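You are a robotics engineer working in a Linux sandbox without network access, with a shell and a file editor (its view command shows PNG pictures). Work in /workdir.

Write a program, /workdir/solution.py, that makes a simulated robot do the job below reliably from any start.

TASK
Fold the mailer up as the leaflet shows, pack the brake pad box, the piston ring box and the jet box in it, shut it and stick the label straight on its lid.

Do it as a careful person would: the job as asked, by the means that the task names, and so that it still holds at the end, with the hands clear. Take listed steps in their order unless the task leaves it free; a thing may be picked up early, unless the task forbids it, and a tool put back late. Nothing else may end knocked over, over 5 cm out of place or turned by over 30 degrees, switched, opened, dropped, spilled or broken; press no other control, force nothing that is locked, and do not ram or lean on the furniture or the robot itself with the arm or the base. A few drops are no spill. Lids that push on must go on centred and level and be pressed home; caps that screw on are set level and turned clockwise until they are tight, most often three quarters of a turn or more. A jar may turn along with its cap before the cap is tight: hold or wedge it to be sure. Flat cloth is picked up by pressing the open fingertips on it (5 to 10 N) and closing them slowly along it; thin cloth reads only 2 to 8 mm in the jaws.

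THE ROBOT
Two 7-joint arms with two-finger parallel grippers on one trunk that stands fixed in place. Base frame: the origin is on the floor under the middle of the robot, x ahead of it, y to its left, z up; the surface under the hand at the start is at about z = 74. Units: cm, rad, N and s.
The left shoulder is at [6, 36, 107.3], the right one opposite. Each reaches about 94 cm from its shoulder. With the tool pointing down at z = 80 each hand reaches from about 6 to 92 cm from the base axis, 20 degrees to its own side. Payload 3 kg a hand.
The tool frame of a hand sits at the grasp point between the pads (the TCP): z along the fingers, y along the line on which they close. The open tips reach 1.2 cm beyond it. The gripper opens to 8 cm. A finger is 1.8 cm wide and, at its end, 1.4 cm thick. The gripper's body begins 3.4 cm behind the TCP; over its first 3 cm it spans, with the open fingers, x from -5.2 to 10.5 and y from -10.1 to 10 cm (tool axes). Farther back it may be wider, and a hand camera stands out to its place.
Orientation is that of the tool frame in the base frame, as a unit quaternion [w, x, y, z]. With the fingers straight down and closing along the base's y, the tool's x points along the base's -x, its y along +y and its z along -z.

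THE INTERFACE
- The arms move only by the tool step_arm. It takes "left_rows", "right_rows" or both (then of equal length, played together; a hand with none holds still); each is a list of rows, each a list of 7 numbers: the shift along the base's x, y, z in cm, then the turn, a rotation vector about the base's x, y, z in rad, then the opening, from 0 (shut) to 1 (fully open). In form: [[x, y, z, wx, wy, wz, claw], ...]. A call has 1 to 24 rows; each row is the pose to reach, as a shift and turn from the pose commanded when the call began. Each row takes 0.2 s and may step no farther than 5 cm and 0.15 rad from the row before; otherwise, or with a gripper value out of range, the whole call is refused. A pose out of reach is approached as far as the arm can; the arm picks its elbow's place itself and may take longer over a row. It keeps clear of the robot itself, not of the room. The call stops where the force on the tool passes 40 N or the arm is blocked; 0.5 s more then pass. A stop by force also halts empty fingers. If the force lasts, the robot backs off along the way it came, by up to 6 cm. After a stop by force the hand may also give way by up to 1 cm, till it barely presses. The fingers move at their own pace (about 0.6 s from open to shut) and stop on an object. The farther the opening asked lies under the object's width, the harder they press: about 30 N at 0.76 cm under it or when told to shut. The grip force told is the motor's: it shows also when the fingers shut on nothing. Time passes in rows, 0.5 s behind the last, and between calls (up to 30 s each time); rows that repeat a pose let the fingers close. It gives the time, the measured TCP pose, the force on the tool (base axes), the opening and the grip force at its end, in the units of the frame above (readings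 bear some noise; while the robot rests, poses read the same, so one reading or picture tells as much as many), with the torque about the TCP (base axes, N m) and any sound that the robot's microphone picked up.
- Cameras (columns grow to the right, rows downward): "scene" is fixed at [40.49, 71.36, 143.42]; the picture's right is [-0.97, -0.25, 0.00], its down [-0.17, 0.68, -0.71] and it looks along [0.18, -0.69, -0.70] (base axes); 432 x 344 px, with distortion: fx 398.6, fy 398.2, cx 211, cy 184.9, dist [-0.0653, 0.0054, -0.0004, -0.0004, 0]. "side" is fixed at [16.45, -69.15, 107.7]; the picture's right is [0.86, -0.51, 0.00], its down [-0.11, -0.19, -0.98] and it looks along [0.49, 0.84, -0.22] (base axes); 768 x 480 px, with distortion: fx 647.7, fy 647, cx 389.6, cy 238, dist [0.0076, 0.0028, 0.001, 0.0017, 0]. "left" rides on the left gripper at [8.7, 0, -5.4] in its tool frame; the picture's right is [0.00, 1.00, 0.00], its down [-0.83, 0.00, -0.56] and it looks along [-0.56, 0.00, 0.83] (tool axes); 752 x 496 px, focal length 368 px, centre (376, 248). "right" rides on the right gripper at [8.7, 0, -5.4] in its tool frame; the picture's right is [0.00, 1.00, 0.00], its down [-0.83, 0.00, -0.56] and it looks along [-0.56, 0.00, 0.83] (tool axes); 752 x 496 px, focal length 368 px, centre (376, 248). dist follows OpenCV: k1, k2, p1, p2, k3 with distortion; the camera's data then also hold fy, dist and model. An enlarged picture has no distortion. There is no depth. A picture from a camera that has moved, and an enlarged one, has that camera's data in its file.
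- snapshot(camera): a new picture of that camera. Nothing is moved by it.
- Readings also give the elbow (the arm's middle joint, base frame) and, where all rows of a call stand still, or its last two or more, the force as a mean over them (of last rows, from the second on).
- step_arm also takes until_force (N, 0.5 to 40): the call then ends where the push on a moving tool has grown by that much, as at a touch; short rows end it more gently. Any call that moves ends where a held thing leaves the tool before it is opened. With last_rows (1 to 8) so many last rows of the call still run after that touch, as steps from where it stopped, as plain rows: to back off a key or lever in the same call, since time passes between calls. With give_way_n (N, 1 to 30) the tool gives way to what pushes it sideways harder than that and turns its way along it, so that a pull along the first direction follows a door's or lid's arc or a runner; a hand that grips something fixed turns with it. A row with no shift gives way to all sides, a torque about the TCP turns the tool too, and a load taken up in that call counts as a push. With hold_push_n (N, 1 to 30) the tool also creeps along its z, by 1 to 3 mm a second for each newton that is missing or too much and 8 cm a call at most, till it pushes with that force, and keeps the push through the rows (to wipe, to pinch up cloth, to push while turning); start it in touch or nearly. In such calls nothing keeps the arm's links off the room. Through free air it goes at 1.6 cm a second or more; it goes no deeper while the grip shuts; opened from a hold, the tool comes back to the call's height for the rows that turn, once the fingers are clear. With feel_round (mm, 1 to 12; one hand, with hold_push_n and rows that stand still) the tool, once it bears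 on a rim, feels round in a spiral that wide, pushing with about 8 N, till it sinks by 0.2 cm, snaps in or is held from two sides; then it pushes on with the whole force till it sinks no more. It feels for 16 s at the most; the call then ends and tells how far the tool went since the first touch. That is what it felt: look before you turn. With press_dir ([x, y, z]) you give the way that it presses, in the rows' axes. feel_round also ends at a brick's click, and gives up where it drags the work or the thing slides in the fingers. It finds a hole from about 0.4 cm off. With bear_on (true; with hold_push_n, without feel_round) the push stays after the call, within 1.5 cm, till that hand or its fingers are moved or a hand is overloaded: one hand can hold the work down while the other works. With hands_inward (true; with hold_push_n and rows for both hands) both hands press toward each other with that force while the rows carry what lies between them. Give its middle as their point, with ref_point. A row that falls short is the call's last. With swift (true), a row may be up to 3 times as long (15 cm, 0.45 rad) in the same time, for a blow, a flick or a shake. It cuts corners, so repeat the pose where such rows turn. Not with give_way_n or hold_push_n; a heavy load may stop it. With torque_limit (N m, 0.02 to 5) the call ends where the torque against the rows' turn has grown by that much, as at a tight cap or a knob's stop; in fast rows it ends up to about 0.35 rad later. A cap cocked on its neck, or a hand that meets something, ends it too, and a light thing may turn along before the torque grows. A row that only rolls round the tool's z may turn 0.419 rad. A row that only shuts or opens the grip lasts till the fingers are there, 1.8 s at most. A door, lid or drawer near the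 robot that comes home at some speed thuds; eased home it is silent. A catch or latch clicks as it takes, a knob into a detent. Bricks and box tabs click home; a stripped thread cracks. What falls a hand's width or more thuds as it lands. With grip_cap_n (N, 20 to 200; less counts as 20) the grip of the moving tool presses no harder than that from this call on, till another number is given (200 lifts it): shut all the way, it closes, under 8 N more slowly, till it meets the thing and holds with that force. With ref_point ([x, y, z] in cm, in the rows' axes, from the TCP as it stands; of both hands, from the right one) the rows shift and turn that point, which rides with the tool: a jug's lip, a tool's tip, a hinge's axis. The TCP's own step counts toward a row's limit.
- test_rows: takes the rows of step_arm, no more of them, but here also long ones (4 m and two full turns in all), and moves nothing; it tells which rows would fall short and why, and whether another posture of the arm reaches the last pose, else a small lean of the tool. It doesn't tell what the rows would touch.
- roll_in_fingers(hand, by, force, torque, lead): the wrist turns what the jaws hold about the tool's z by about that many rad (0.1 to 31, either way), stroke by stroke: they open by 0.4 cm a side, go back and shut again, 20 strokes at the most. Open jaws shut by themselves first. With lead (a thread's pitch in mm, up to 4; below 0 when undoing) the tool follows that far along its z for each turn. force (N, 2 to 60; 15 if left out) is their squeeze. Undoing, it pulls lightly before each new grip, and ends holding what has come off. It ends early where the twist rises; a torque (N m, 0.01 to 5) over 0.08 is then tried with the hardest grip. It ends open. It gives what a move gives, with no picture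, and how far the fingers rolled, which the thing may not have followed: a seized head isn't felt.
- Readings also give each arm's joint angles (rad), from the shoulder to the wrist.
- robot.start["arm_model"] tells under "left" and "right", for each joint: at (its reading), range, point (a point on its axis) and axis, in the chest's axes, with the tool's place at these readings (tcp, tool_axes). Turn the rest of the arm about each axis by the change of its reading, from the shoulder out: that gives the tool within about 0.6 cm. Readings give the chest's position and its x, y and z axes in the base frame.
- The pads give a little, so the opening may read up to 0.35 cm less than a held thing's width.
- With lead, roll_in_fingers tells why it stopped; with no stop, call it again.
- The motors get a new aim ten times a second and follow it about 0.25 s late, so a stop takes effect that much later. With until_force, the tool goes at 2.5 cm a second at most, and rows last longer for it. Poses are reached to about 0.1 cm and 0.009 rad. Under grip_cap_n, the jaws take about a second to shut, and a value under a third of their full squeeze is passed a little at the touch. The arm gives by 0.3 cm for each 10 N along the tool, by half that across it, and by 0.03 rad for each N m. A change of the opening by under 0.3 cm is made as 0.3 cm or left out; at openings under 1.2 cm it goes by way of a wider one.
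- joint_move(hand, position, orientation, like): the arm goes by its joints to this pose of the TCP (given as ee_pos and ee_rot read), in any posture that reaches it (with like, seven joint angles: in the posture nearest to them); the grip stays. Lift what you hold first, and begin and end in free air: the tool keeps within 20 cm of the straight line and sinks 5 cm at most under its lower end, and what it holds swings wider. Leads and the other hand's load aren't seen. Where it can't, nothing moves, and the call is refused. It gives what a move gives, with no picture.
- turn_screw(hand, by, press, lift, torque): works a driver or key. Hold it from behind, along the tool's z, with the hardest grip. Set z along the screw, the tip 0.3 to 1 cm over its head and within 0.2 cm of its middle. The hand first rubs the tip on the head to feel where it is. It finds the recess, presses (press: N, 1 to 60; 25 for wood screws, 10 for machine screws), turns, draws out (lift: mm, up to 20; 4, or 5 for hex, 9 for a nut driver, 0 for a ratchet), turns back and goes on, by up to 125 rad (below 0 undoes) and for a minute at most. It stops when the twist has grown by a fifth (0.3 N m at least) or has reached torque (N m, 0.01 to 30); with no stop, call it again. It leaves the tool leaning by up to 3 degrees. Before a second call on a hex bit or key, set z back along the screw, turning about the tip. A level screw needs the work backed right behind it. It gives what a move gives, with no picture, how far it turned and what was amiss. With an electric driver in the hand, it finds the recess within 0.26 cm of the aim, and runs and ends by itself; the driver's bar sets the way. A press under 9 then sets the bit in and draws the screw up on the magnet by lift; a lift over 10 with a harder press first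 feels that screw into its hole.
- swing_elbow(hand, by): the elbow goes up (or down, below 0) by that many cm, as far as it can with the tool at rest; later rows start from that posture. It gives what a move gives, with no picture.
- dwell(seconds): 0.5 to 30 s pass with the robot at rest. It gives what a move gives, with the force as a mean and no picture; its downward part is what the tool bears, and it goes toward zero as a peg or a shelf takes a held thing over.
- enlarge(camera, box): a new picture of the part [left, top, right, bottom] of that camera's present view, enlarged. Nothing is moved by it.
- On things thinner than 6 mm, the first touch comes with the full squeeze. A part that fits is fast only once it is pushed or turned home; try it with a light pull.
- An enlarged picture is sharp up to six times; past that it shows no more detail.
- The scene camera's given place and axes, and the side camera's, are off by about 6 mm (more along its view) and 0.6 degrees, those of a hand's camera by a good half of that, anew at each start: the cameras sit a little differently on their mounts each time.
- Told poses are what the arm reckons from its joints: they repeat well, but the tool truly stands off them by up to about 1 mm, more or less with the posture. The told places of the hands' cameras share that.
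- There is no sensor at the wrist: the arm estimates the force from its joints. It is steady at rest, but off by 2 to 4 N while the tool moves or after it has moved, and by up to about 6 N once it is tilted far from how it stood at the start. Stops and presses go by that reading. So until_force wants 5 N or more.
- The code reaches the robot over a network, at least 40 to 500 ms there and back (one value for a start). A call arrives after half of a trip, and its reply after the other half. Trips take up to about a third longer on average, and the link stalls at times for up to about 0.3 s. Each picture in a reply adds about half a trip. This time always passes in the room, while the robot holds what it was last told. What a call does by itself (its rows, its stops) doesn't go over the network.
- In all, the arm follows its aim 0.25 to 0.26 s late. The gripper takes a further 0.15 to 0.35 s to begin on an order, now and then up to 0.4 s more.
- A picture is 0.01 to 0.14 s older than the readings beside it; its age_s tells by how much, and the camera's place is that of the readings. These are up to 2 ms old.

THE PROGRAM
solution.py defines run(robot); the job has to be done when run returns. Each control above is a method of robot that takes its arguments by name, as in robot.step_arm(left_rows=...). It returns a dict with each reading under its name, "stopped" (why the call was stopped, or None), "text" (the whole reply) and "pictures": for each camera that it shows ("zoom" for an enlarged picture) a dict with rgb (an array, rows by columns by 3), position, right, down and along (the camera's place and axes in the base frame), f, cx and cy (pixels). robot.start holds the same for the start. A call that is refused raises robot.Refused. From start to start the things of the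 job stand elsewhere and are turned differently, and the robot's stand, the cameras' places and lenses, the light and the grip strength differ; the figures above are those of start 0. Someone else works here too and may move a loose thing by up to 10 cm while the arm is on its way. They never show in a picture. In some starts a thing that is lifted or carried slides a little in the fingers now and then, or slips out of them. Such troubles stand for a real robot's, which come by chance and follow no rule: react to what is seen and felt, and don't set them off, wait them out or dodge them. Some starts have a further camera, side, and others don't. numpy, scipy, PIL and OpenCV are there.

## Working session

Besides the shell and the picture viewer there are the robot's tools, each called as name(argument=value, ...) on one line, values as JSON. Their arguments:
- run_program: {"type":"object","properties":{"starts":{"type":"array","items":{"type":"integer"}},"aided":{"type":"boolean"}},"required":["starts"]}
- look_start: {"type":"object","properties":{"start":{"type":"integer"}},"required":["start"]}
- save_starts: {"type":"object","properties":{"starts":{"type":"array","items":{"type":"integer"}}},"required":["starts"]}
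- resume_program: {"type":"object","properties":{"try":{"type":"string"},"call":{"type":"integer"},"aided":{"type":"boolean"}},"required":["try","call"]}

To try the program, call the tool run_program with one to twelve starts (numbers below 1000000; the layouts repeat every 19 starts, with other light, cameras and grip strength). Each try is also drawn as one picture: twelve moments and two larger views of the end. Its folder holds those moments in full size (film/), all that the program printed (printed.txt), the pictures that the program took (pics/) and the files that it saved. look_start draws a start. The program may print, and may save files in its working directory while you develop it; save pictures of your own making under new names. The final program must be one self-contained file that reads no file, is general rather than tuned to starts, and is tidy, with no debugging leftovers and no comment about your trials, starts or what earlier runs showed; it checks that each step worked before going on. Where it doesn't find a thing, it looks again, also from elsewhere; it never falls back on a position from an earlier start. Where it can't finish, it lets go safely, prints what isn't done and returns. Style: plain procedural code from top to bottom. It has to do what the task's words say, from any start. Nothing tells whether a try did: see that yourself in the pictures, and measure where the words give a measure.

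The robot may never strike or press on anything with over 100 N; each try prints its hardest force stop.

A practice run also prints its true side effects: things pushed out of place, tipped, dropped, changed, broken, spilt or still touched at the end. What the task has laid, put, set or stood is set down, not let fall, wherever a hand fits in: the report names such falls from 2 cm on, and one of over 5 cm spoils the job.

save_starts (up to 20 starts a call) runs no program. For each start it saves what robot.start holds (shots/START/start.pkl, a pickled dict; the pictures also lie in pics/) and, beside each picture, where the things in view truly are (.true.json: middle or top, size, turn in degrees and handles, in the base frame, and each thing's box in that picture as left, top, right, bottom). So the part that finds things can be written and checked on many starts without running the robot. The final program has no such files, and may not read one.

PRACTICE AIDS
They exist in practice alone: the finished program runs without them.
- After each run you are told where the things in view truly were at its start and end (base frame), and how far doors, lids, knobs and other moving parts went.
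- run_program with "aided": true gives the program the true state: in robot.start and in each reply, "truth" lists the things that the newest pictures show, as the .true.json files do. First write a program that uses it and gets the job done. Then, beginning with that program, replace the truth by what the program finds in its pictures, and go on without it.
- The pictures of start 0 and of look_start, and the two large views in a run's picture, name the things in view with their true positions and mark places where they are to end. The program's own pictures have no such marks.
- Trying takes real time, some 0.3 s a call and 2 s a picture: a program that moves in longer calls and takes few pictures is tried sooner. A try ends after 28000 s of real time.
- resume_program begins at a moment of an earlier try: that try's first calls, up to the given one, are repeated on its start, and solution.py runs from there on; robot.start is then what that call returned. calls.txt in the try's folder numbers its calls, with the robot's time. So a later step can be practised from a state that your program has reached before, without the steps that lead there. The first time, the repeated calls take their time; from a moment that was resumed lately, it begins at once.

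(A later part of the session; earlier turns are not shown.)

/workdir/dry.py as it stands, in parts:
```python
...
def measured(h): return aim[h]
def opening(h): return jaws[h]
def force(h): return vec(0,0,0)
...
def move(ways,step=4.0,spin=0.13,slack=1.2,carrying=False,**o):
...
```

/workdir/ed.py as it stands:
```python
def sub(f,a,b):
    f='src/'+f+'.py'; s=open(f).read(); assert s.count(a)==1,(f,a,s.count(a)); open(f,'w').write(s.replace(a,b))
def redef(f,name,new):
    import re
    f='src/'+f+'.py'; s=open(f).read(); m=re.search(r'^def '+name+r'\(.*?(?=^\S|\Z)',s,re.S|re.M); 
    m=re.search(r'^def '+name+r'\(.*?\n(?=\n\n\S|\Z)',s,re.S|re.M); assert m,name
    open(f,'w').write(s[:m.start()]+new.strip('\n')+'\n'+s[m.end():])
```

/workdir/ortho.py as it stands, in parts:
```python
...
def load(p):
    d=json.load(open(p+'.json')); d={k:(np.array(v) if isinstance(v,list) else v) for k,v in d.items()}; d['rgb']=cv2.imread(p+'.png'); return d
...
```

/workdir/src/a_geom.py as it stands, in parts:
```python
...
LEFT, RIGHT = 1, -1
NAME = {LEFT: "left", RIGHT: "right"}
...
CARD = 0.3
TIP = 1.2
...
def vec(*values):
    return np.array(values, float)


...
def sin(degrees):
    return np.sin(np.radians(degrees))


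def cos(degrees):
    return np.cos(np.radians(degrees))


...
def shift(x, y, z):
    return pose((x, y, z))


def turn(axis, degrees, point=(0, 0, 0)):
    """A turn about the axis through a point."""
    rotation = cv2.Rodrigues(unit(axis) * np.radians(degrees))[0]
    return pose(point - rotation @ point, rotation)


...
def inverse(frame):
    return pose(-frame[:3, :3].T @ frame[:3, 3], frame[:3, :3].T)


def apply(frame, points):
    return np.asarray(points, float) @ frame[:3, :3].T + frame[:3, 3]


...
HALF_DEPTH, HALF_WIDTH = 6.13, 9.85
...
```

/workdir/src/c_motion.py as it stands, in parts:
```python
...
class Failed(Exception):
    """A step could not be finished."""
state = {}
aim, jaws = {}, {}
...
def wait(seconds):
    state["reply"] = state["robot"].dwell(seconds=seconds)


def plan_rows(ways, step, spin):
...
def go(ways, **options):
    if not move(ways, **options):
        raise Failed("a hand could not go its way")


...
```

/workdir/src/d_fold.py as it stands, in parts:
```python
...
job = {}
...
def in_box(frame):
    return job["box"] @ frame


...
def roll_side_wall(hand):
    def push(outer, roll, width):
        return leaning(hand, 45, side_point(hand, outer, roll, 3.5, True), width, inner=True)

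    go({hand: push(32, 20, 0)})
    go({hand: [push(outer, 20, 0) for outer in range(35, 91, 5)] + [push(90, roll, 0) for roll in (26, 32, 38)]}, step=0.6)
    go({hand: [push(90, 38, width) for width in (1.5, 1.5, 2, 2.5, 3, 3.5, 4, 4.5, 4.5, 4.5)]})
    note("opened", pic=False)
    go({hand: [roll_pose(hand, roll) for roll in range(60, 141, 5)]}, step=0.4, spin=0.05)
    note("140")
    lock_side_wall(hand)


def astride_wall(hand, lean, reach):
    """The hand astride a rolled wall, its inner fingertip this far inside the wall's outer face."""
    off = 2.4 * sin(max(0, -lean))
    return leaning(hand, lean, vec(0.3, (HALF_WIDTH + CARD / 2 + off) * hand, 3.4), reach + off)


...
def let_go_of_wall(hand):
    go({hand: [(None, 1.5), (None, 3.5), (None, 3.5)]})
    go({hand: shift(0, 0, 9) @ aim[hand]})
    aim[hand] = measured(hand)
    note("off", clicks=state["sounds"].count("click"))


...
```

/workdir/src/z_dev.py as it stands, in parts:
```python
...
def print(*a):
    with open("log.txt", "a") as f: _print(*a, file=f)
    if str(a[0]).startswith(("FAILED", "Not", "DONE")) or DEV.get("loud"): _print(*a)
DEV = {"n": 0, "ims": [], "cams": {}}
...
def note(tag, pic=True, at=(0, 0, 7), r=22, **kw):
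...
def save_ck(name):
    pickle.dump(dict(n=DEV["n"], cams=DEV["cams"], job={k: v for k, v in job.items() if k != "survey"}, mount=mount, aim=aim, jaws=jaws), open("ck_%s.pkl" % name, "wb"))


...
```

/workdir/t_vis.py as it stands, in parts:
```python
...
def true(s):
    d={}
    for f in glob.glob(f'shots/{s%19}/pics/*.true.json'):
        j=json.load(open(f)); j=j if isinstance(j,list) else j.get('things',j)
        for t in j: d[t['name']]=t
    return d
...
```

```bash
cd /workdir && cat src/b_vision.py src/b_vision2.py; ls runs | tail -30
```

```text
# ---------------------------------------------------------------- pictures

FINGER_ROW = 0.68
MOUNT_ERROR = vec(0.3, 0.3, 0.3, 0.006, 0.006, 0.006)
mount = {LEFT: np.zeros(6), RIGHT: np.zeros(6)}


def make_view(hand, picture):
    axes = np.stack([picture["right"], picture["down"], picture["along"]], 1).astype(float)
    rgb = np.asarray(picture["rgb"], np.float32)
    return {"hand": hand, "told": pose(picture["position"], axes), "f": picture["f"],
            "centre": vec(picture["cx"], picture["cy"]) - 0.5, "rgb": rgb,
            "light": cv2.GaussianBlur(rgb @ np.float32([0.5, 0.4, 0.1]), (0, 0), 0.8) + 12}


def camera_pose(view, correction=None):
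    correction = mount[view["hand"]] if correction is None else correction
    return view["told"] @ pose(correction[:3], cv2.Rodrigues(correction[3:])[0])


def project(view, points, correction=None):
    local = apply(inverse(camera_pose(view, correction)), points)
    return view["centre"] + view["f"] * local[..., :2] / np.maximum(local[..., 2:], 1e-3)


def in_sight(view, pixels, margin=3):
    """Which pixels lie in the picture and above the hand's own fingers."""
    rows, columns = view["light"].shape
    return ((pixels[..., 0] > margin) & (pixels[..., 0] < columns - 1 - margin)
            & (pixels[..., 1] > margin) & (pixels[..., 1] < rows * FINGER_ROW))


def sample(image, pixels):
    pixels = np.asarray(pixels, np.float32)
    return cv2.remap(image, pixels[..., 0], pixels[..., 1], cv2.INTER_LINEAR, borderMode=cv2.BORDER_REPLICATE)


def plan_view(view, layer, frame, xs, ys):
    """The picture laid out on a plane, rows along its x, and the part that was in sight."""
    grid = np.stack([*np.meshgrid(xs, ys, indexing="ij"), np.zeros((len(xs), len(ys)))], -1)
    pixels = project(view, apply(frame, grid))
    return sample(view[layer], pixels), in_sight(view, pixels)


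def find_steps(view, pixels, normals, reach, either_way):
    """For each point, the way along its normal to the clearest step down in light, and that step."""
    offsets = np.arange(-reach - 1, reach + 1.01, 0.5)
    profile = sample(view["light"], pixels[:, None] + offsets[:, None] * normals[:, None])
    drop = (profile[:, :-4] - profile[:, 4:]) / profile.mean(1, keepdims=True)
    drop = np.where(either_way[:, None], np.abs(drop), drop)
    offsets = offsets[2:-2]
    best = (drop * (1 - 0.5 * (offsets / reach) ** 2)).argmax(1).clip(1, len(offsets) - 2)
    low, peak, high = (drop[np.arange(len(best)), best + k] for k in (-1, 0, 1))
    fine = (0.5 * (low - high) / np.minimum(low - 2 * peak + high, -1e-6)).clip(-1, 1)
    return offsets[best] + 0.5 * fine, peak


def fit_edges(views, model, guess, spread, reaches=(12, 8, 5, 3, 2), step=0.12):
    """Fit numbers to the edges in pictures.

    model(numbers, view) gives pixels on the edges, pixels a little farther along them, and which
    of them may be darker inside than outside. Returns the numbers and the share of edges found.
    """
    guess, spread = np.array(guess, float), np.array(spread, float)
    numbers, share = guess.copy(), 0.0
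    for reach in reaches:
        slopes, misses, weights = [], [], []
        for view in views:
            pixels, ahead, either_way = model(numbers, view)
            keep = in_sight(view, pixels, reach)
            if not keep.any():
                continue
            along = (ahead - pixels)[keep]
            normals = along[:, ::-1] * (-1, 1) / (np.linalg.norm(along, axis=1, keepdims=True) + 1e-9)
            miss, drop = find_steps(view, pixels[keep], normals, reach, either_way[keep])
            nudged = [model(numbers + 0.01 * nudge, view)[0] - pixels for nudge in np.diag(spread)]
            slopes.append(np.stack([100 * (n[keep] * normals).sum(1) for n in nudged], 1))
            misses.append(miss)
            weights.append(np.clip(drop / step, 0, 1) ** 2)
        if not slopes:
            return numbers, 0.0
        slope, miss, weight = np.vstack(slopes), np.concatenate(misses), np.concatenate(weights)
        change, rest = np.zeros(len(guess)), miss
        for scale in (reach, reach / 2, reach / 3, reach / 4):
            trust = 0.5 * weight / (1 + (rest / scale) ** 2) ** 2
            change = np.linalg.solve(slope.T @ (slope * trust[:, None]) + np.eye(len(guess)),
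                                     slope.T @ (trust * miss) - (numbers - guess) / spread)
            rest = miss - slope @ change
        numbers = numbers + change * spread
        share = float(np.mean((np.abs(rest) < 1.2) & (weight > 0.5)))
    return numbers, share


def outline_pixels(view, frame, outline, correction=None):
    """An outline of card as the camera sees it: where a cut edge faces the camera, the middle of it."""
    points, ways = outline
    eye = apply(inverse(frame), view["told"][:3, 3])
    facing = (np.cross(ways, Z) * (eye - points)).sum(1) > 0
    points = points - np.outer(facing, Z) * np.minimum(points[:, 2:], CARD) / 2
    return (project(view, apply(frame, points), correction), project(view, apply(frame, points + 0.1 * ways), correction),
            np.zeros(len(points), bool))


def search_outline(views, outline, level, window, cell, yaws):
    """Slide and turn the outline of a light shape over the pictures; the best place and its score."""
    points, ways = outline
    xs, ys = (np.arange(low, high, cell) for low, high in window)
    slope, count = np.zeros((2, len(xs), len(ys))), np.full((len(xs), len(ys)), 1e-6)
    for view in views:
        light, seen = plan_view(view, "light", shift(0, 0, level + points[0, 2]), xs, ys)
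        gradient = np.array(np.gradient(cv2.GaussianBlur(np.log(light), (0, 0), 1.5)))
        slope += seen * gradient / (np.hypot(*gradient) + 0.04)
        count += seen
    slope /= count
    best, radius = (-1.0, None), int(np.linalg.norm(points, axis=1).max() / cell) + 1
    for yaw in yaws:
        cells = np.round(apply(turn(Z, yaw), points)[:, :2] / cell).astype(int)
        inward = apply(turn(Z, yaw + 90), ways)
        score = 0
        for axis in (0, 1):
            kernel = np.zeros((2 * radius + 1, 2 * radius + 1))
            np.add.at(kernel, (radius - cells[:, 0], radius - cells[:, 1]), inward[:, axis] / len(points))
            score = score + fftconvolve(slope[axis], kernel, "same")
        i, j = np.unravel_index(score.argmax(), score.shape)
        if score[i, j] > best[0]:
            best = (score[i, j], upright(xs[i], ys[j], level, yaw))
    return best[1], best[0]


def fit_flat(views, frame, outline, reaches=(16, 12, 8, 5, 3, 2), glare=0.001):
    """Fit the place of a thing to the outline of parts that lie flat; with glare it may look that much larger."""
    def model(n, view):
        return outline_pixels(view, frame @ upright(n[0], n[1], 0, n[2]), (outline[0] * (1 + n[3]), outline[1]))

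    n, share = fit_edges(views, model, (0, 0, 0, 0), (3, 3, 6, glare), reaches)
    return frame @ upright(n[0], n[1], 0, n[2]), share


def calibrate(views, frame):
    """Fit the blank together with the way the two hand cameras really sit."""
    def model(n, view):
        correction = n[4:10] if view["hand"] == LEFT else n[10:]
        return outline_pixels(view, frame @ upright(*n[:4]), BLANK_OUTLINE, correction)

    n, share = fit_edges(views, model, np.zeros(16), [2, 2, 0.1, 4, *MOUNT_ERROR, *MOUNT_ERROR], (14, 10, 6, 4, 3, 2))
    mount[LEFT], mount[RIGHT] = n[4:10], n[10:]
    return frame @ upright(*n[:4]), share


def find_table_edge(views, frame):
    """The table's front edge as a frame on it, x pointing over the table: wood is browner than the floor."""
    xs, ys = np.arange(10, frame[0, 3] + 2, 0.1), frame[1, 3] + np.arange(-34, 34, 0.5)
    rise, count = np.zeros((len(xs) - 8, len(ys))), np.full((len(xs) - 8, len(ys)), 1e-6)
    grid = np.stack([*np.meshgrid(xs, ys, indexing="ij"), np.zeros((len(xs), len(ys)))], -1)
    local = apply(inverse(frame), grid)
    bare = (np.abs(local[..., 1]) > 16) & (local[..., 0] < -7) | (np.abs(local[..., 1]) > 25.5) | (local[..., 0] < -14)
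    for view in views:
        rgb, seen = plan_view(view, "rgb", shift(0, 0, frame[2, 3]), xs, ys)
        brown = cv2.GaussianBlur(np.log((rgb[..., 0] + 8) / (rgb[..., 2] + 8)), (0, 0), 1.5)
        valid = (seen & bare)[8:] & (seen & bare)[:-8]
        rise += valid * np.clip(brown[8:] - brown[:-8], -0.4, 0.4)
        count += valid
    rise /= count
    best = (-1.0, None)
    for yaw in np.arange(-20, 20.1, 0.5):
        rows = np.arange(len(rise))[:, None] - np.round((ys - frame[1, 3]) * np.tan(np.radians(yaw)) / 0.1).astype(int)
        score = (rise[rows.clip(0, len(rise) - 1), np.arange(len(ys))]).mean(1)
        if score.max() > best[0]:
            best = (score.max(), upright(xs[score.argmax() + 4], frame[1, 3], frame[2, 3], yaw))
    return best[1], best[0]


CARTONS = {"brake pad box": (7.8, 5.0, 1.8), "piston ring box": (5.2, 5.2, 1.6), "jet box": (4.2, 6.6, 1.7)}
LABEL = (8.5, 6.0, 0.0)
FEEDER_TOP = 7.5


def corners(size):
    return np.array([(x * size[0] / 2, y * size[1] / 2, z * size[2])
                     for z in (0, 1) for x, y in ((-1, -1), (1, -1), (1, 1), (-1, 1))])


def on_level(view, pixels, height):
    """The points at this height that these pixels show."""
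    camera = camera_pose(view)
    pixels = np.asarray(pixels, float)
    rays = np.concatenate([(pixels - view["centre"]) / view["f"], np.ones_like(pixels[..., :1])], -1) @ camera[:3, :3].T
    return camera[:3, 3] + rays * (height - camera[2, 3]) / np.minimum(rays[..., 2:], -1e-3)


def colours(view, wood):
    """How much redder than green, greener than blue and brighter than the table's wood each pixel is."""
    red, green, blue = np.moveaxis(np.log((cv2.GaussianBlur(view["rgb"], (0, 0), 0.9) + 4) / (wood + 4)), -1, 0)
    return red - green, green - blue, green


def wood_colour(view):
    red, green, blue = np.moveaxis(cv2.GaussianBlur(view["rgb"], (0, 0), 2) + 1, -1, 0)
    brown = (red > 1.05 * green) & (red < 1.6 * green) & (green > 1.25 * blue)
    brown[int(FINGER_ROW * len(brown)):] = False
    if brown.sum() < 500:
        return np.median(view["rgb"], (0, 1))
    darker = brown & (green < 1.35 * np.percentile(green[brown], 15))
    return np.median(view["rgb"][darker], 0)


def disc(pixels):
    return cv2.getStructuringElement(cv2.MORPH_ELLIPSE, (2 * int(pixels / 2) + 1,) * 2)


def colour_mask(view, name, scale):
    redder, greener, brighter = colours(view, wood_colour(view))
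    if name == "brake pad box":
        return (redder > 0.32) & (greener < -0.1)
    if name == "jet box":
        deep = cv2.medianBlur(np.uint8((greener > 0.4) & (brighter > 0) & (redder < 0.2)), 3)
        return (deep > 0) | (greener > 0.17) & (brighter > 0.8) & (redder < 0.1) & (cv2.dilate(deep, disc(3 * scale)) > 0)
    deep = cv2.morphologyEx(np.uint8(redder + greener < -1.15), cv2.MORPH_OPEN, disc(3))
    return (redder + greener < -0.8) & (cv2.dilate(deep, disc(5 * scale)) > 0)


def fit_block(view, blob, size, level):
    """Fit a block that stands at this level to the outline of a blob; its frame and the misfit in cm."""
    ways = np.array([(cos(a), sin(a)) for a in range(0, 360, 10)])
    reach = (blob @ ways.T).max(0)
    middle = on_level(view, (blob.max(0) + blob.min(0)) / 2, level + size[2] / 2)
    scale = view["f"] / np.linalg.norm(middle - view["told"][:3, 3])

    def misses(n):
        pixels = project(view, apply(upright(n[0], n[1], level, n[2]), corners(size)))
        return np.append((pixels @ ways.T).max(0) + n[3] - reach, n[3])

    best = min((least_squares(misses, (*middle[:2], yaw, 0), loss="soft_l1", x_scale=(1, 1, 10, 1), max_nfev=25)
                for yaw in (-60, 0, 60)), key=lambda fit: fit.cost)
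    return upright(*best.x[:2], level, wrap(best.x[2], 180)), np.sqrt(np.mean(best.fun ** 2)) / scale


def find_block(view, name, size, level, wanted=lambda place: True):
    """The frame of the thing of this name in a picture and its misfit, or None."""
    scale = view["f"] / (view["told"][2, 3] - level)
    mask = cv2.medianBlur(np.uint8(colour_mask(view, name, scale)), 3)
    mask = cv2.morphologyEx(mask, cv2.MORPH_CLOSE, disc(0.7 * scale))
    found = []
    for line in cv2.findContours(mask, cv2.RETR_EXTERNAL, cv2.CHAIN_APPROX_NONE)[0]:
        blob = cv2.convexHull(line)[:, 0].astype(float)
        flat = on_level(view, blob, level + size[2])
        if len(blob) > 3 and 0.6 < cv2.contourArea(np.float32(flat[:, :2])) / (size[0] * size[1]) < 2.5 and wanted(flat.mean(0)):
            found.append(fit_block(view, blob, size, level))
    return min(found, key=lambda fit: fit[1], default=None)


LABEL_OUTLINE = edge_points([corners(LABEL)[[0, 1, 2, 3, 0], :2]], 0.0, 0.25)


def find_label(view, level, window, yaws=range(-60, 61, 4)):
    """The frame of the label at this level, x along it, and the share of its outline that was found."""
    frame, _ = search_outline([view], LABEL_OUTLINE, level, window, 0.2, yaws)
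    frame, share = fit_flat([view], frame, LABEL_OUTLINE, (4, 3, 2), 0.02)
    return frame, share * in_sight(view, project(view, apply(frame, LABEL_OUTLINE[0]))).mean()


RIM = 7.45
RIM_OUTLINE = edge_points([corners((12.1, 0.9, 0))[[0, 1, 2, 3, 0], :2] + (0, 9.53 * side) for side in (LEFT, RIGHT)], RIM, 0.4)
FOOT_OUTLINE = edge_points([np.array([(-HALF_DEPTH - 0.15, 9.5), (-HALF_DEPTH - 0.15, -9.5)])], 0.1)


def fit_mailer(view, frame):
    """Fit the folded mailer to the tops of its side walls and the foot of its front wall."""
    points, ways = (np.vstack(parts) for parts in zip(RIM_OUTLINE, FOOT_OUTLINE))

    def model(n, view):
        place = frame @ upright(n[0], n[1], 0, n[2])
        return project(view, apply(place, points)), project(view, apply(place, points + 0.1 * ways)), points[:, 2] < 1

    n, share = fit_edges([view], model, (0, 0, 0), (1, 1, 4), (7, 5, 3, 2))
    return frame @ upright(n[0], n[1], 0, n[2]), share


def find_mailer(view, frame, reach):
    """Search for the folded mailer within this reach of where it was."""
    window = [(middle - reach - 14, middle + reach + 14) for middle in frame[:2, 3]]
    found, _ = search_outline([view], RIM_OUTLINE, frame[2, 3], window, 0.15, yaw_of(frame) + np.arange(-8, 9, 2) * reach / 3)
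    return fit_mailer(view, found)
035_start0
036_start0
037_start0
038_start0
039_start0
040_start0
041_start0
042_start0
043_start0
044_start0
045_start0
046_start0
047_start0
048_start0
049_start0
049_start3
049_start7
049_start9
050_start7
051_start20
051_start22
051_start27
051_start28
051_start30
051_start34
051_start35
051_start36
052_start0
053_start20
054_start20
```

```bash
cd /workdir && for d in runs/04[6-9]* runs/05*; do echo "== $d"; grep -E "\] (-10|closed|pressed|off|down|0.95|1.3|up|140|sq|0.5)[: ]|click" $d/log.txt | grep -v "\] down: .*share" | grep -v "lid=" | cut -c1-190 | head -24; done 2>/dev/null | head -150
```

```text
== runs/046_start0
== runs/047_start0
== runs/048_start0
== runs/049_start0
[165] 140: B=88 Lbe=172 Lfe=102 Lw=-6 Rbe=95 Rfe=94 Ri=41 Rt=95 M=[ 0.2 -0.1  0.2  0.4  0. ] | L[ 1  2 -4] 0.49 R[ 2 -1  4] 3.17
[167] -10: B=88 Lbe=172 Lfe=102 Lw=-6 Rbe=93 Rfe=92 Ri=57 Rt=99 M=[ 0.2 -0.1  0.2  0.4  0. ] | L[ 0  1 -4] 0.49 R[1 0 3] 3.17
[170] closed: B=88 Lbe=172 Lfe=102 Lw=-6 Ri=100 Rt=80 M=[ 0.2 -0.1  0.2  0.4  0. ] | L[-1  1 -2] 0.49 R[ 1 -1  0] 0.97
  #171  heard: click, click
[172] pressed: B=88 Lbe=172 Lfe=102 Lw=-6 Ri=99 M=[ 0.2 -0.1  0.2  0.4  0. ] | L[ 0  1 -3] 0.49 R[-2 -1 13] 1.01
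[176] off: B=89 Lbe=172 Lfe=102 Lw=-6 Rt=82 M=[ 0.3 -0.1  0.2  0.4  0. ] | L[ 0  0 -1] 0.49 R[ 1 -2  0] 3.47
[204] 140: Lbe=93 Lfe=94 Li=48 Lt=99 Rt=82 M=[ 0.1 -0.9  0.2 -0.1  0. ] | L[ 1 -2  1] 3.26 R[ 3  4 -1] 0.29
[206] -10: Lbe=91 Lfe=92 Li=62 Lt=99 Rt=82 M=[ 0.1 -0.8  0.2  0.9  0. ] | L[ 0 -5  5] 3.29 R[ 2  5 -1] 0.29
[209] closed: F=89 Li=100 Lt=80 Rt=82 M=[ 0.1 -0.3  0.2  0.9  0. ] | L[-2 -5  0] 1.01 R[3 5 0] 0.29
[211] pressed: F=89 Li=100 Rt=82 M=[ 0.1 -0.3  0.2  0.9  0. ] | L[-2 -5  9] 0.99 R[2 5 0] 0.29
[215] off: Rt=82 M=[ 0.1 -0.5  0.2  0.9  0. ] | L[ 1  0 -2] 3.49 R[2 0 1] 0.29
[307] off: Lw=172 Ri=97 Rt=82 M=[0.5 0.  0.2 2.4 0. ] | L[-1  2 -1] 0.58 R[ 2  0 -1] 3.55
== runs/049_start3
== runs/049_start7
[159] 140: B=88 Lbe=172 Lfe=99 Lw=-6 Rbe=91 Ri=41 Ro=89 Rt=94 M=[ 0.   0.1  0.  -0.6  0. ] | L[-1  4  6] 0.50 R[ 1 -2  2] 3.20
[161] -10: B=88 Lbe=172 Lfe=99 Lw=-6 Rbe=91 Rfe=91 Ri=56 Rt=98 M=[0.1 0.  0.  0.4 0. ] | L[-1  1  5] 0.50 R[2 2 0] 3.46
[163] closed: B=88 Lbe=172 Lfe=99 Lw=-7 Rbe=91 Ri=108 Rt=69 M=[0.1 0.  0.1 0.4 0. ] | L[-2  2  4] 0.50 R[ 1 -2  2] 1.12
[165] pressed: B=88 Lbe=172 Lfe=99 Lw=-7 Rbe=91 Ri=108 Rt=69 M=[0.1 0.  0.  0.4 0. ] | L[-2  2  4] 0.50 R[ 0 -3 13] 1.15
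[170] off: B=88 Lbe=172 Lfe=99 Lw=-6 Ri=101 Rt=78 M=[0.  0.  0.1 0.4 0. ] | L[-2  3  1] 0.50 R[ 1  2 -2] 3.53
[198] 140: Lbe=92 Lfe=97 Li=53 Lt=86 Ri=101 Rt=79 M=[ 0.1 -0.1  0.1  0.1  0. ] | L[-1  1  2] 3.10 R[ 0  2 -2] 0.29
[200] -10: Lfe=92 Li=66 Lo=89 Lt=91 Ri=100 Rt=79 M=[ 0.1 -0.1  0.1  0.1  0. ] | L[ 0 -2  0] 3.46 R[ 0  3 -3] 0.29
[203] closed: Li=104 Lt=76 Ri=100 Rt=79 M=[ 0.1 -0.   0.1  0.1  0. ] | L[ 0  0 -1] 1.01 R[ 1  3 -2] 0.29
  #204  heard: click, click
[205] pressed: Li=100 Lt=80 Ri=100 Rt=79 M=[ 0.1 -0.1  0.1  0.1  0. ] | L[-5  1  9] 1.01 R[ 0  2 -3] 0.29
[209] off: Li=99 Lt=80 Ri=100 Rt=79 M=[ 0.1 -0.1  0.1  0.1  0. ] | L[-1  0 -1] 3.49 R[ 0  0 -3] 0.29
[301] off: Lw=172 Lt=80 Ri=100 Rt=79 M=[-0.1 -0.   0.   0.1  0. ] | L[-4  4  2] 0.65 R[ 2 -1 -1] 3.53
== runs/049_start9
== runs/050_start7
[303] off: Lw=172 Lt=80 Ri=100 Rt=79 M=[ 0.2 -0.2  0.   2.1  0. ] b[0.16, 3.7, 1.2] j[-2.9, -2.7, 1.1] p[2.27, -3.37, 1.1] | L[-1  2  1] 0.58 R[1 0 0] 3.53
== runs/051_start20
[159] 140: B=88 Lbe=172 Lfe=96 Lw=-6 Rbe=94 Rfe=94 Ri=42 Rt=95 M=[-0.   0.   0.1 -0.6  0. ]  | L[1 0 3] 0.51 R[ 2 -2  4] 3.00
[161] -10: B=88 Lbe=172 Lfe=96 Lw=-6 Rbe=91 Rfe=91 Ri=57 Rt=98 M=[-0.  -0.1  0.1  0.4  0. ]  | L[ 0 -2  3] 0.51 R[2 1 0] 3.31
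[165] closed: B=88 Lbe=172 Lfe=96 Lw=-6 Ri=113 Rt=67 M=[-0.  -0.1  0.1  0.4  0. ]  | L[0 0 0] 0.51 R[ 2 -2 -2] 0.90
[167] pressed: B=88 Lbe=172 Lfe=96 Lw=-6 Ri=113 Rt=67 M=[ 0.1 -0.1  0.1  0.4  0. ]  | L[ 1  1 -1] 0.51 R[-4 -6 25] 0.90 clicks=0
[171] off: B=88 Lbe=172 Lfe=96 Lw=-6 Rbe=89 Rfe=89 Ri=63 Rt=52 M=[ 0.1 -0.1  0.1  0.4  0. ]  | L[ 1 -1  1] 0.51 R[ 1 -1  0] 3.51 clicks=0
== runs/051_start22
== runs/051_start27
== runs/051_start28
== runs/051_start30
== runs/051_start34
== runs/051_start35
== runs/051_start36
== runs/052_start0
== runs/053_start20
[166] 1.3: B=88 Lbe=172 Lfe=96 Lw=-6 Ri=107 Rt=69 M=[ 0.1 -0.1  0.1  0.4  0. ] | L[0 0 0] 0.51 R[ 2 -2 -2] 1.13 clicks=0 z=3.49
[168] down: B=88 Lbe=172 Lfe=96 Lw=-6 Ri=108 Rt=69 M=[0.1 0.  0.1 0.4 0. ] | L[1 2 0] 0.51 R[ 1 -4  9] 1.17 clicks=0 z=3.02
[170] 0.95: B=88 Lbe=172 Lfe=96 Lw=-6 Ri=109 Rt=69 M=[0.1 0.  0.1 0.4 0. ] | L[1 2 0] 0.51 R[ 1 -5 10] 1.05 clicks=0 z=3.01
[172] 0.5: B=88 Lbe=172 Lfe=96 Lw=-6 Ri=109 Rt=69 M=[0.1 0.  0.1 0.4 0. ] | L[1 2 0] 0.51 R[ 1 -5 10] 1.01 clicks=0 z=3.01
[174] 1.3: B=88 Lbe=172 Lfe=96 Lw=-6 Ri=110 Rt=69 M=[ 0.1 -0.1  0.1  0.4  0. ] | L[ 1 -1  1] 0.51 R[ 1 -2 -1] 1.33 clicks=0 z=2.99
[176] up: B=88 Lbe=172 Lfe=96 Lw=-6 Ri=110 Rt=69 M=[0.1 0.  0.1 0.4 0. ] | L[0 0 1] 0.51 R[ 1 -1 -1] 1.33 clicks=0 z=3.23
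[179] off: B=88 Lbe=172 Lfe=96 Lw=-6 Ri=110 Rt=69 M=[ 0.1 -0.1  0.1  0.4  0. ] | L[0 0 1] 0.51 R[ 2  0 -2] 3.55 clicks=0
== runs/054_start20
[177] down: B=88 Lbe=172 Lfe=96 Lw=-6 Ri=110 Rt=69 M=[0.1 0.  0.1 0.4 0. ] | L[ 2 -1  0] 0.51 R[-5 -4 16] 1.33 clicks=0 z=3.01
[179] down: B=88 Lbe=172 Lfe=96 Lw=-6 Ri=110 Rt=69 M=[0.1 0.  0.1 0.4 0. ] | L[2 0 0] 0.51 R[-4 -4 21] 1.33 clicks=0 z=3.01
[181] down: B=88 Lbe=172 Lfe=96 Lw=-6 Ri=110 Rt=69 M=[0.1 0.  0.1 0.4 0. ] | L[ 2  0 -1] 0.51 R[-6 -5 26] 1.33 clicks=0 z=3.01
[183] 0.95: B=88 Lbe=172 Lfe=96 Lw=-6 Ri=109 Rt=70 M=[0.1 0.  0.1 0.4 0. ] | L[3 1 0] 0.51 R[-4 -7 27] 1.17 clicks=0 z=2.96
[185] 1.3: B=88 Lbe=172 Lfe=96 Lw=-6 Ri=108 Rt=70 M=[ 0.1 -0.1  0.1  0.4  0. ] | L[0 0 1] 0.51 R[ 2 -1 -1] 1.29 clicks=0 z=3.0
[187] up: B=88 Lbe=172 Lfe=96 Lw=-6 Ri=108 Rt=70 M=[0.1 0.  0.1 0.4 0. ] | L[0 0 1] 0.51 R[ 2 -3 -1] 1.33 clicks=0 z=3.14
[190] off: B=88 Lbe=172 Lfe=96 Lw=-6 Ri=108 Rt=70 M=[ 0.1 -0.1  0.1  0.4  0. ] | L[ 0 -2  0] 0.51 R[ 2 -2  0] 3.51 clicks=0
```

```bash
cd /workdir && python3 - <<'E'
import json,glob
f=sorted(glob.glob('shots/0/*.true.json')+glob.glob('shots/0/pics/*.true.json')+glob.glob('start0/pics/*.true.json'))
print(f)
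d=json.load(open(f[0]))
for t in (d if isinstance(d,list) else d.get('things',d)):
    if 'mailer' in t['name'] and ('right' in t['name'] or t['name']=='mailer'): print(t)
E
```

```text
['shots/0/pics/000_left.true.json', 'shots/0/pics/000_right.true.json', 'shots/0/pics/000_scene.true.json', 'shots/0/pics/000_side.true.json']
{'name': 'mailer', 'centre': [49.4, 1.0, 74.1], 'size': [19.6, 12.3, 0.3], 'yaw': -87.0, 'tilt': 0, 'foot_top_z': [74.0, 74.3], 'box': [0, 0, 153, 143]}
{'name': 'mailer right back ear', 'centre': [59.6, -10.7, 74.1], 'handles': [[59.3, -12.9, 74.1]], 'moves': 'turns', 'axis': [-1.0, -0.06, 0.0], 'pivot': [59.7, -8.0, 74.1], 'now': 0.0, 'shut_open': [90.0, 0.0], 'box': [0, 180, 15, 202]}
{'name': 'mailer right lid wing', 'centre': [69.3, -9.3, 74.1], 'handles': [[70.6, -12.0, 74.1]], 'moves': 'turns', 'axis': [-1.0, -0.06, 0.0], 'pivot': [68.9, -6.7, 74.1], 'now': 0.0, 'shut_open': [90.0, 0.0], 'box': [0, 205, 72, 278]}
{'name': 'mailer right wall top', 'centre': [50.3, -16.3, 74.1], 'moves': 'turns', 'axis': [-1.0, -0.06, 0.0], 'pivot': [50.3, -15.9, 74.1], 'now': 0.0, 'shut_open': [90.0, 0.0]}
{'name': 'mailer right outer wall', 'centre': [50.1, -12.4, 74.1], 'moves': 'turns', 'axis': [-1.0, -0.06, 0.0], 'pivot': [49.9, -8.9, 74.1], 'now': 0.0, 'shut_open': [90.0, 0.0]}
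{'name': 'mailer right inner wall', 'centre': [50.6, -20.1, 74.1], 'handles': [[50.7, -22.8, 74.1]], 'moves': 'turns', 'axis': [-1.0, -0.06, 0.0], 'pivot': [50.4, -16.6, 74.1], 'now': 0.0, 'shut_open': [90.0, 0.0]}
```

```bash
cd /workdir && cat > src/x_exp.py <<'E'


def tab(tag, hand=RIGHT, pic=False):
    n = NAME[hand]
    o = state["robot"].enlarge(camera="scene", box=[0, 0, 432, 344]) if not pic else None
    if pic:
        note(tag, at=(0, 8.5 * hand, 1), r=7); T = DEV["truth"]
    else:
        T = {t["name"]: t for t in o.get("truth", [])}; save_ck(str(DEV["n"]))
    a, b, c = (T["mailer %s %s" % (n, k)]["now"] for k in ("outer wall", "wall top", "inner wall"))
    y = -7.07 * cos(a) - 0.69 * cos(a + b) - 7.18 * cos(a + b + c); z = 0.15 + 7.07 * sin(a) + 0.69 * sin(a + b) + 7.18 * sin(a + b + c)
    print("[%d] %s o%.1f t%.1f i%.1f tab y%.2f z%.2f | F%s w%.2f z%.2f clicks %d" % (DEV["n"], tag, a, b, c, y, z, np.round(force(hand)).astype(int), opening(hand), measured(hand)[2, 3] - TIP - 74, state["sounds"].count("click")))


def lock_test(hand):
    state["sounds"] = ""
    aim[hand] = measured(hand)
    tab("start", pic=True)
    for k in range(8):
        move({hand: shift(0, 0, -0.2) @ aim[hand]}, step=0.1, slack=2); tab("down")
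        if force(hand)[2] > 34 or "click" in state["sounds"]: break
    tab("pressed", pic=True)
    for dy in (0.15, 0.15, -0.3, -0.15, -0.15, 0.3):
        move({hand: shift(*(dy * hand * job["box"][:3, 1])) @ aim[hand]}, step=0.1, slack=2); tab("out %.2f" % dy)
    go({hand: shift(0, 0, 1.5) @ aim[hand]}); tab("up")
    let_go_of_wall(hand); tab("free", pic=True)
E
python3 build.py "lock_test(RIGHT)" 053_start20 174 "{'cam':'scene','loud':True}"
```

```text
resume 053_start20 call 174
```

resume_program(try="053_start20", call=174, aided=true)

```text
start 20: the program ran to its end; ended at 430 s after 31 calls; force stops 1, the hardest at 41 N; side effects: parcel back is still touched; parcel left dust is still touched; parcel left back ear is still touched; picture: runs/055_start20/film.png
truly, at the start (base frame, cm): mailer middle [47.1, -10.3, 74.1], turned -109.0 degrees; brake pad box middle [66.4, 17.9, 74.9], turned 38.0 degrees; mailer inside top [47.5, -10.5, 74.3], turned -109.0 degrees; piston ring box middle [81.3, 20.3, 74.8], turned -135.0 degrees; jet box middle [65.6, 5.8, 74.8], turned -105.0 degrees; label middle [64.3, -38.9, 81.5], turned -89.0 degrees; mailer right back ear middle [52.2, -25.1, 74.1], turned to 0.0 degrees (shut 90.0, open 0.0); mailer back wall middle [56.3, -13.5, 74.1], turned to -0.0 degrees (shut 90.0, open 0.0); mailer right outer wall middle [42.8, -23.0, 74.1], turned to 0.0 degrees (shut 90.0, open 0.0); mailer right wall top middle [41.5, -26.7, 74.1], turned to 0.0 degrees (shut 90.0, open 0.0); mailer right lid wing middle [61.7, -27.4, 74.1], turned to 0.0 degrees (shut 90.0, open 0.0); mailer lid middle [65.3, -16.6, 74.1], turned to -0.0 degrees (shut 90.0, open 0.0); mailer right inner wall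 middle [40.3, -30.3, 74.1], turned to 0.0 degrees (shut 90.0, open 0.0); mailer right front ear middle [34.1, -18.8, 74.1], turned to -0.0 degrees (shut 90.0, open 0.0); mailer front wall middle [38.0, -7.2, 74.1], turned to 0.0 degrees (shut 90.0, open 0.0); mailer left back ear middle [60.2, -1.9, 74.1], turned to 0.0 degrees (shut 90.0, open 0.0)
truly, at the end (base frame, cm): mailer middle [43.8, -6.8, 74.2], turned -88.0 degrees; brake pad box middle [66.4, 17.9, 74.9], turned 38.0 degrees; mailer inside top [44.2, -6.7, 74.3], turned -88.0 degrees; piston ring box middle [81.3, 20.3, 74.8], turned -135.0 degrees; jet box middle [65.6, 5.8, 74.8], turned -105.0 degrees; label middle [64.3, -38.9, 81.5], turned -89.0 degrees; mailer left back ear middle [49.4, 0.2, 77.6], turned to 172.0 degrees (shut 90.0, open 0.0); mailer right wall top middle [44.1, -16.3, 81.4], turned to 69.4 degrees (shut 90.0, open 0.0); mailer right lid wing middle [51.6, -17.8, 87.2], turned to -1.2 degrees (shut 90.0, open 0.0); mailer left outer wall middle [43.3, 6.6, 74.2], turned to 0.4 degrees (shut 90.0, open 0.0); mailer back wall middle [50.1, -6.5, 77.7], turned to 88.0 degrees (shut 90.0, open 0.0); mailer left front ear middle [39.8, 2.3, 77.7], turned to 96.0 degrees (shut 90.0, open 0.0); mailer left lid wing middle [51.0, 4.9, 87.2], turned to -6.2 degrees (shut 90.0, open 0.0); mailer right inner wall middle [44.1, -15.9, 78.0], turned to 109.0 degrees (shut 90.0, open 0.0); mailer right outer wall middle [44.2, -16.6, 77.7], turned to 89.9 degrees (shut 90.0, open 0.0); mailer right front ear middle [40.5, -16.4, 77.7], turned to 89.6 degrees (shut 90.0, open 0.0)
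truly, parts that move: mailer right back ear turns from 90 (shut) to 0 (open) degrees: 0 at the start, 0 to 90.7 on the way, 89.6 at the end; mailer back wall turns from 90 (shut) to 0 (open) degrees: -0 at the start, -0 to 88.2 on the way, 88 at the end; mailer right outer wall turns from 90 (shut) to 0 (open) degrees: 0 at the start, 0 to 90.4 on the way, 89.9 at the end; mailer right wall top turns from 90 (shut) to 0 (open) degrees: 0 at the start, 0 to 70.1 on the way, 69.4 at the end; mailer right lid wing turns from 90 (shut) to 0 (open) degrees: 0 at the start, -1.2 to 0 on the way, -1.2 at the end; mailer lid turns from 90 (shut) to 0 (open) degrees: -0 at the start, -0 to -0 on the way, -0 at the end; mailer right inner wall turns from 90 (shut) to 0 (open) degrees: 0 at the start, 0 to 109.9 on the way, 109 at the end; mailer right front ear turns from 90 (shut) to 0 (open) degrees: -0 at the start, -0 to 90.6 on the way, 89.6 at the end
[176] start: B=88 Lbe=172 Lfe=96 Lw=-6 Ri=110 Rt=69 M=[ 0.1 -0.1  0.1  0.4  0. ] | L[ 1 -1  1] 0.51 R[ 1 -2 -1] 1.33
[176] start o89.9 t69.3 i109.7 tab y0.77 z0.29 | F[ 1 -2 -1] w1.33 z3.00 clicks 0
[178] down o90.3 t69.0 i109.9 tab y0.78 z0.28 | F[-4 -4 16] w1.33 z2.99 clicks 0
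[180] down o90.3 t69.1 i109.8 tab y0.78 z0.28 | F[-4 -4 20] w1.33 z2.99 clicks 0
[182] down o90.3 t69.2 i109.7 tab y0.78 z0.28 | F[-6 -5 26] w1.33 z2.99 clicks 0
[184] down o90.3 t69.3 i109.6 tab y0.78 z0.28 | F[-7 -6 31] w1.33 z2.98 clicks 0
[186] down o90.3 t69.4 i109.5 tab y0.78 z0.28 | F[-9 -6 37] w1.33 z2.98 clicks 0
[187] pressed: B=88 Lbe=172 Lfe=96 Lw=-6 Ri=110 Rt=69 M=[0.1 0.  0.1 0.4 0. ] | L[ 3  0 -2] 0.51 R[-9 -6 37] 1.33
[187] pressed o90.3 t69.4 i109.5 tab y0.78 z0.28 | F[-9 -6 37] w1.33 z2.98 clicks 0
[189] out 0.15 o89.9 t70.0 i108.8 tab y0.80 z0.28 | F[-10  -3  37] w1.33 z2.98 clicks 0
[191] out 0.15 o89.8 t70.1 i108.7 tab y0.80 z0.28 | F[-8  1 36] w1.33 z2.97 clicks 0
[193] out -0.30 o90.3 t69.5 i109.3 tab y0.80 z0.28 | F[-9 -5 37] w1.33 z2.96 clicks 0
[195] out -0.15 o90.4 t69.4 i109.3 tab y0.81 z0.28 | F[ -8 -10  37] w1.36 z2.96 clicks 0
  #196 stopped in row 2 (right hand): the force on the tool passed its limit  stops so far: 1, the hardest at 41 N 
[197] out -0.15 o89.9 t69.5 i109.1 tab y0.82 z0.29 | F[-2 -1  8] w1.33 z2.98 clicks 0
[199] out 0.30 o89.9 t69.5 i109.1 tab y0.82 z0.29 | F[ 1  0 -2] w1.33 z2.99 clicks 0
[201] up o89.9 t69.4 i109.1 tab y0.83 z0.29 | F[ 1 -1  0] w1.33 z4.44 clicks 0
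[204] off: B=88 Lbe=172 Lfe=96 Lw=-6 Ri=109 Rt=69 M=[0.1 0.  0.1 0.4 0. ] | L[ 1 -1  1] 0.51 R[ 2 -1 -1] 3.51 clicks=0
[205] free: B=88 Lbe=172 Lfe=96 Lw=-6 Ri=109 Rt=69 M=[ 0.1 -0.1  0.1  0.4  0. ] | L[ 1 -1  1] 0.51 R[ 2 -1 -1] 3.51
[205] free o89.9 t69.4 i109.0 tab y0.85 z0.29 | F[ 2 -1 -1] w3.51 z13.41 clicks 0
DONE 205
```

```bash
cd /workdir && python3 - <<'E'
s=open('src/x_exp.py').read()
s=s[:s.index('def lock_test')]+'''def lock_test(hand):
    state["sounds"] = ""
    aim[hand] = measured(hand)
    tab("start")
    base = aim[hand]
    def rock(lean, down=0.0):
        pivot = apply(inverse(job["box"]) @ base, (0, 0, 0)) + vec(0, 0.47 * hand, 0)
        if lean > 0: pivot[2] = 0.15
        return in_box(shift(0, 0, -down) @ turn(X, -hand * lean, pivot)) @ inverse(job["box"]) @ base
    for lean, down in ((0, 0.3), (-3, 0.3), (-6, 0.3), (-9, 0.3), (-12, 0.3), (-15, 0.3)):
        move({hand: rock(lean, down)}, step=0.1, spin=0.03, slack=2); tab("lean %d" % lean)
    tab("leaned", pic=True)
    move({hand: [(None, 2.4)] * 3}); tab("open")
    move({hand: rock(0, -0.2)}, spin=0.05); tab("back")
    move({hand: shift(0, 0, -1.5) @ aim[hand]}, step=0.1, until_force=20); tab("press")
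    let_go_of_wall(hand); tab("free", pic=True)
'''
open('src/x_exp.py','w').write(s)
E
python3 build.py "lock_test(RIGHT)" 051_start20 165 "{'cam':'scene','loud':True}"
```

```text
resume 051_start20 call 165
```

resume_program(try="051_start20", call=165, aided=true)

```text
start 20: the program ran to its end; ended at 420 s after 25 calls; force stops 0; side effects: parcel back is still touched; parcel left dust is still touched; parcel left back ear is still touched; picture: runs/056_start20/film.png
truly, at the start (base frame, cm): mailer middle [47.1, -10.3, 74.1], turned -109.0 degrees; brake pad box middle [66.4, 17.9, 74.9], turned 38.0 degrees; mailer inside top [47.5, -10.5, 74.3], turned -109.0 degrees; piston ring box middle [81.3, 20.3, 74.8], turned -135.0 degrees; jet box middle [65.6, 5.8, 74.8], turned -105.0 degrees; label middle [64.3, -38.9, 81.5], turned -89.0 degrees; mailer right back ear middle [52.2, -25.1, 74.1], turned to 0.0 degrees (shut 90.0, open 0.0); mailer back wall middle [56.3, -13.5, 74.1], turned to -0.0 degrees (shut 90.0, open 0.0); mailer right outer wall middle [42.8, -23.0, 74.1], turned to 0.0 degrees (shut 90.0, open 0.0); mailer right wall top middle [41.5, -26.7, 74.1], turned to 0.0 degrees (shut 90.0, open 0.0); mailer right lid wing middle [61.7, -27.4, 74.1], turned to 0.0 degrees (shut 90.0, open 0.0); mailer lid middle [65.3, -16.6, 74.1], turned to -0.0 degrees (shut 90.0, open 0.0); mailer right inner wall middle [40.3, -30.3, 74.1], turned to 0.0 degrees (shut 90.0, open 0.0); mailer right front ear middle [34.1, -18.8, 74.1], turned to -0.0 degrees (shut 90.0, open 0.0); mailer front wall middle [38.0, -7.2, 74.1], turned to 0.0 degrees (shut 90.0, open 0.0); mailer left back ear middle [60.2, -1.9, 74.1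], turned to 0.0 degrees (shut 90.0, open 0.0)
truly, at the end (base frame, cm): mailer middle [43.8, -6.8, 74.2], turned -88.0 degrees; brake pad box middle [66.4, 17.9, 74.9], turned 38.0 degrees; mailer inside top [44.2, -6.8, 74.3], turned -88.0 degrees; piston ring box middle [81.3, 20.3, 74.8], turned -135.0 degrees; jet box middle [65.6, 5.8, 74.8], turned -105.0 degrees; label middle [64.3, -38.9, 81.5], turned -89.0 degrees; mailer left back ear middle [49.4, 0.1, 77.6], turned to 172.0 degrees (shut 90.0, open 0.0); mailer right wall top middle [44.2, -16.3, 81.3], turned to 89.0 degrees (shut 90.0, open 0.0); mailer right lid wing middle [51.5, -17.9, 87.2], turned to -1.2 degrees (shut 90.0, open 0.0); mailer left outer wall middle [43.3, 6.6, 74.2], turned to 0.3 degrees (shut 90.0, open 0.0); mailer back wall middle [50.1, -6.6, 77.7], turned to 88.3 degrees (shut 90.0, open 0.0); mailer right inner wall middle [44.1, -16.0, 77.8], turned to 90.4 degrees (shut 90.0, open 0.0); mailer right outer wall middle [44.2, -16.7, 77.7], turned to 89.6 degrees (shut 90.0, open 0.0); mailer right front ear middle [40.7, -16.5, 77.7], turned to 89.5 degrees (shut 90.0, open 0.0); mailer right back ear middle [47.6, -16.2, 77.7], turned to 89.5 degrees (shut 90.0, open 0.0); mailer left front ear middle [40.0, 2.2, 77.7], turned to 96.0 degrees (shut 90.0, open 0.0)
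truly, parts that move: mailer right back ear turns from 90 (shut) to 0 (open) degrees: 0 at the start, 0 to 91.4 on the way, 89.5 at the end; mailer back wall turns from 90 (shut) to 0 (open) degrees: -0 at the start, -0 to 88.3 on the way, 88.3 at the end; mailer right outer wall turns from 90 (shut) to 0 (open) degrees: 0 at the start, 0 to 90.3 on the way, 89.6 at the end; mailer right wall top turns from 90 (shut) to 0 (open) degrees: 0 at the start, 0 to 98.3 on the way, 89 at the end; mailer right lid wing turns from 90 (shut) to 0 (open) degrees: 0 at the start, -1.2 to 0 on the way, -1.2 at the end; mailer lid turns from 90 (shut) to 0 (open) degrees: -0 at the start, -0 to -0 on the way, -0 at the end; mailer right inner wall turns from 90 (shut) to 0 (open) degrees: 0 at the start, 0 to 113.3 on the way, 90.4 at the end; mailer right front ear turns from 90 (shut) to 0 (open) degrees: -0 at the start, -0 to 91.1 on the way, 89.5 at the end
[167] start o90.1 t66.6 i113.3 tab y0.65 z0.31 | F[ 2 -2 -2] w0.90 z3.46 clicks 0
[169] lean 0 o90.3 t66.6 i113.3 tab y0.65 z0.31 | F[ 1 -3  5] w0.90 z3.42 clicks 0
[171] lean -3 o90.3 t69.2 i110.8 tab y0.65 z0.28 | F[ 1 -3  3] w0.94 z3.41 clicks 0
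[173] lean -6 o90.3 t73.2 i106.9 tab y0.65 z0.24 | F[ 2 -4  4] w1.01 z3.38 clicks 0
  #174  heard: click, click
[175] lean -9 o90.3 t79.5 i100.7 tab y0.65 z0.16 | F[-1 -3  6] w1.17 z3.34 clicks 2
[177] lean -12 o90.3 t79.6 i100.7 tab y0.64 z0.16 | F[ 0 -2  7] w1.25 z3.32 clicks 2
[179] lean -15 o90.3 t79.6 i100.7 tab y0.64 z0.16 | F[-2  0  7] w1.36 z3.29 clicks 2
[180] leaned: B=88 Lbe=172 Lfe=96 Lw=-6 Ri=101 Rt=80 M=[ 0.1 -0.1  0.1  0.4  0. ] | L[ 1 -1 -1] 0.51 R[-2  0  7] 1.36
[180] leaned o90.3 t79.6 i100.7 tab y0.64 z0.16 | F[-2  0  7] w1.36 z3.29 clicks 2
[182] open o89.7 t79.7 i99.7 tab y0.75 z0.17 | F[0 1 0] w2.42 z3.33 clicks 2
[184] back o89.7 t79.7 i99.7 tab y0.75 z0.17 | F[2 0 0] w2.42 z3.64 clicks 2
[186] press o90.2 t89.3 i91.0 tab y0.65 z0.05 | F[-2  1 17] w2.42 z2.76 clicks 2
[189] off: B=88 Lbe=172 Lfe=96 Ri=90 Rt=89 M=[ 0.1 -0.1  0.1  0.4  0. ] | L[ 1 -1  0] 0.51 R[ 2 -1  0] 3.51 clicks=2
[190] free: B=88 Lbe=172 Lfe=96 Ri=90 Rt=89 M=[ 0.1 -0.1  0.1  0.4  0. ] | L[ 1 -1  0] 0.51 R[ 2 -1  0] 3.51
[190] free o89.6 t89.0 i90.4 tab y0.77 z0.06 | F[ 2 -1  0] w3.51 z11.13 clicks 2
DONE 190
```

```bash
cd /workdir && python3 - <<'E'
from ed import *
redef('d_fold','lock_side_wall','''
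def rock_wall(hand):
    """Close on the wall with the inner finger rising, so that the tabs ride over the base, then rock them down."""
    closing = ((-10, 2.9), (-10, 2.4), (-7.7, 1.9), (-5, 1.5), (0, 0.9))
    go({hand: [astride_wall(hand, *stop) for stop in closing for _ in range(3)]}, step=0.3, spin=0.04)
    tab("closed", hand)
    grip = inverse(job["box"]) @ aim[hand]
    outward = turn(X, -6 * hand, vec(0, HALF_WIDTH * hand, CARD / 2))
    inward = shift(0, 0, -0.35) @ turn(X, 13 * hand, vec(0, (HALF_WIDTH + CARD / 2) * hand, 4.6))
    go({hand: in_box(outward @ grip)}, step=0.3, spin=0.04)
    tab("outward", hand)
    go({hand: [in_box(grip), in_box(inward @ grip)]}, step=0.3, spin=0.03)
    tab("inward", hand)


def lock_side_wall(hand):
    """Work the tabs into their slots and press the wall home with the palm, which then sinks lower than before."""
    go({hand: astride_wall(hand, 5, 3.2)}, step=0.3, spin=0.04)
    state["sounds"] = ""
    for attempt in range(5):
        rock_wall(hand)
        if attempt or "click" in state["sounds"]:
            over = astride_wall(hand, 0, 1.0)[0]
            go({hand: [(None, 1.8)] * 3 + [over]}, spin=0.05)
            move({hand: shift(0, 0, -1.4) @ over}, step=0.1, until_force=18)
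            depth = measured(hand)[2, 3] - TIP - job["box"][2, 3]
            tab("pressed %.2f" % depth, hand)
            go({hand: over})
            if depth < 2.88:
                return
    raise Failed("a side wall did not lock")
''')
sub('c_motion','''    state["reply"] = state["robot"].dwell(seconds=seconds)
''','''    state["reply"] = state["robot"].dwell(seconds=seconds)
    state["sounds"] += state["reply"]["text"]
''')
s=open('src/x_exp.py').read()
s=s[:s.index('def lock_test')].rstrip()+'\n'
s=s.replace('    n = NAME[hand]\n','    n = NAME[hand]\n    if not DEV.get("notes", True): return\n')
open('src/x_exp.py','w').write(s)
E
python3 build.py "lock_side_wall(RIGHT);let_go_of_wall(RIGHT)..let_go_of_front_wall(RIGHT)" 053_start20 174 "{'cam':'scene','loud':True}"
```

```text
resume 053_start20 call 174
```

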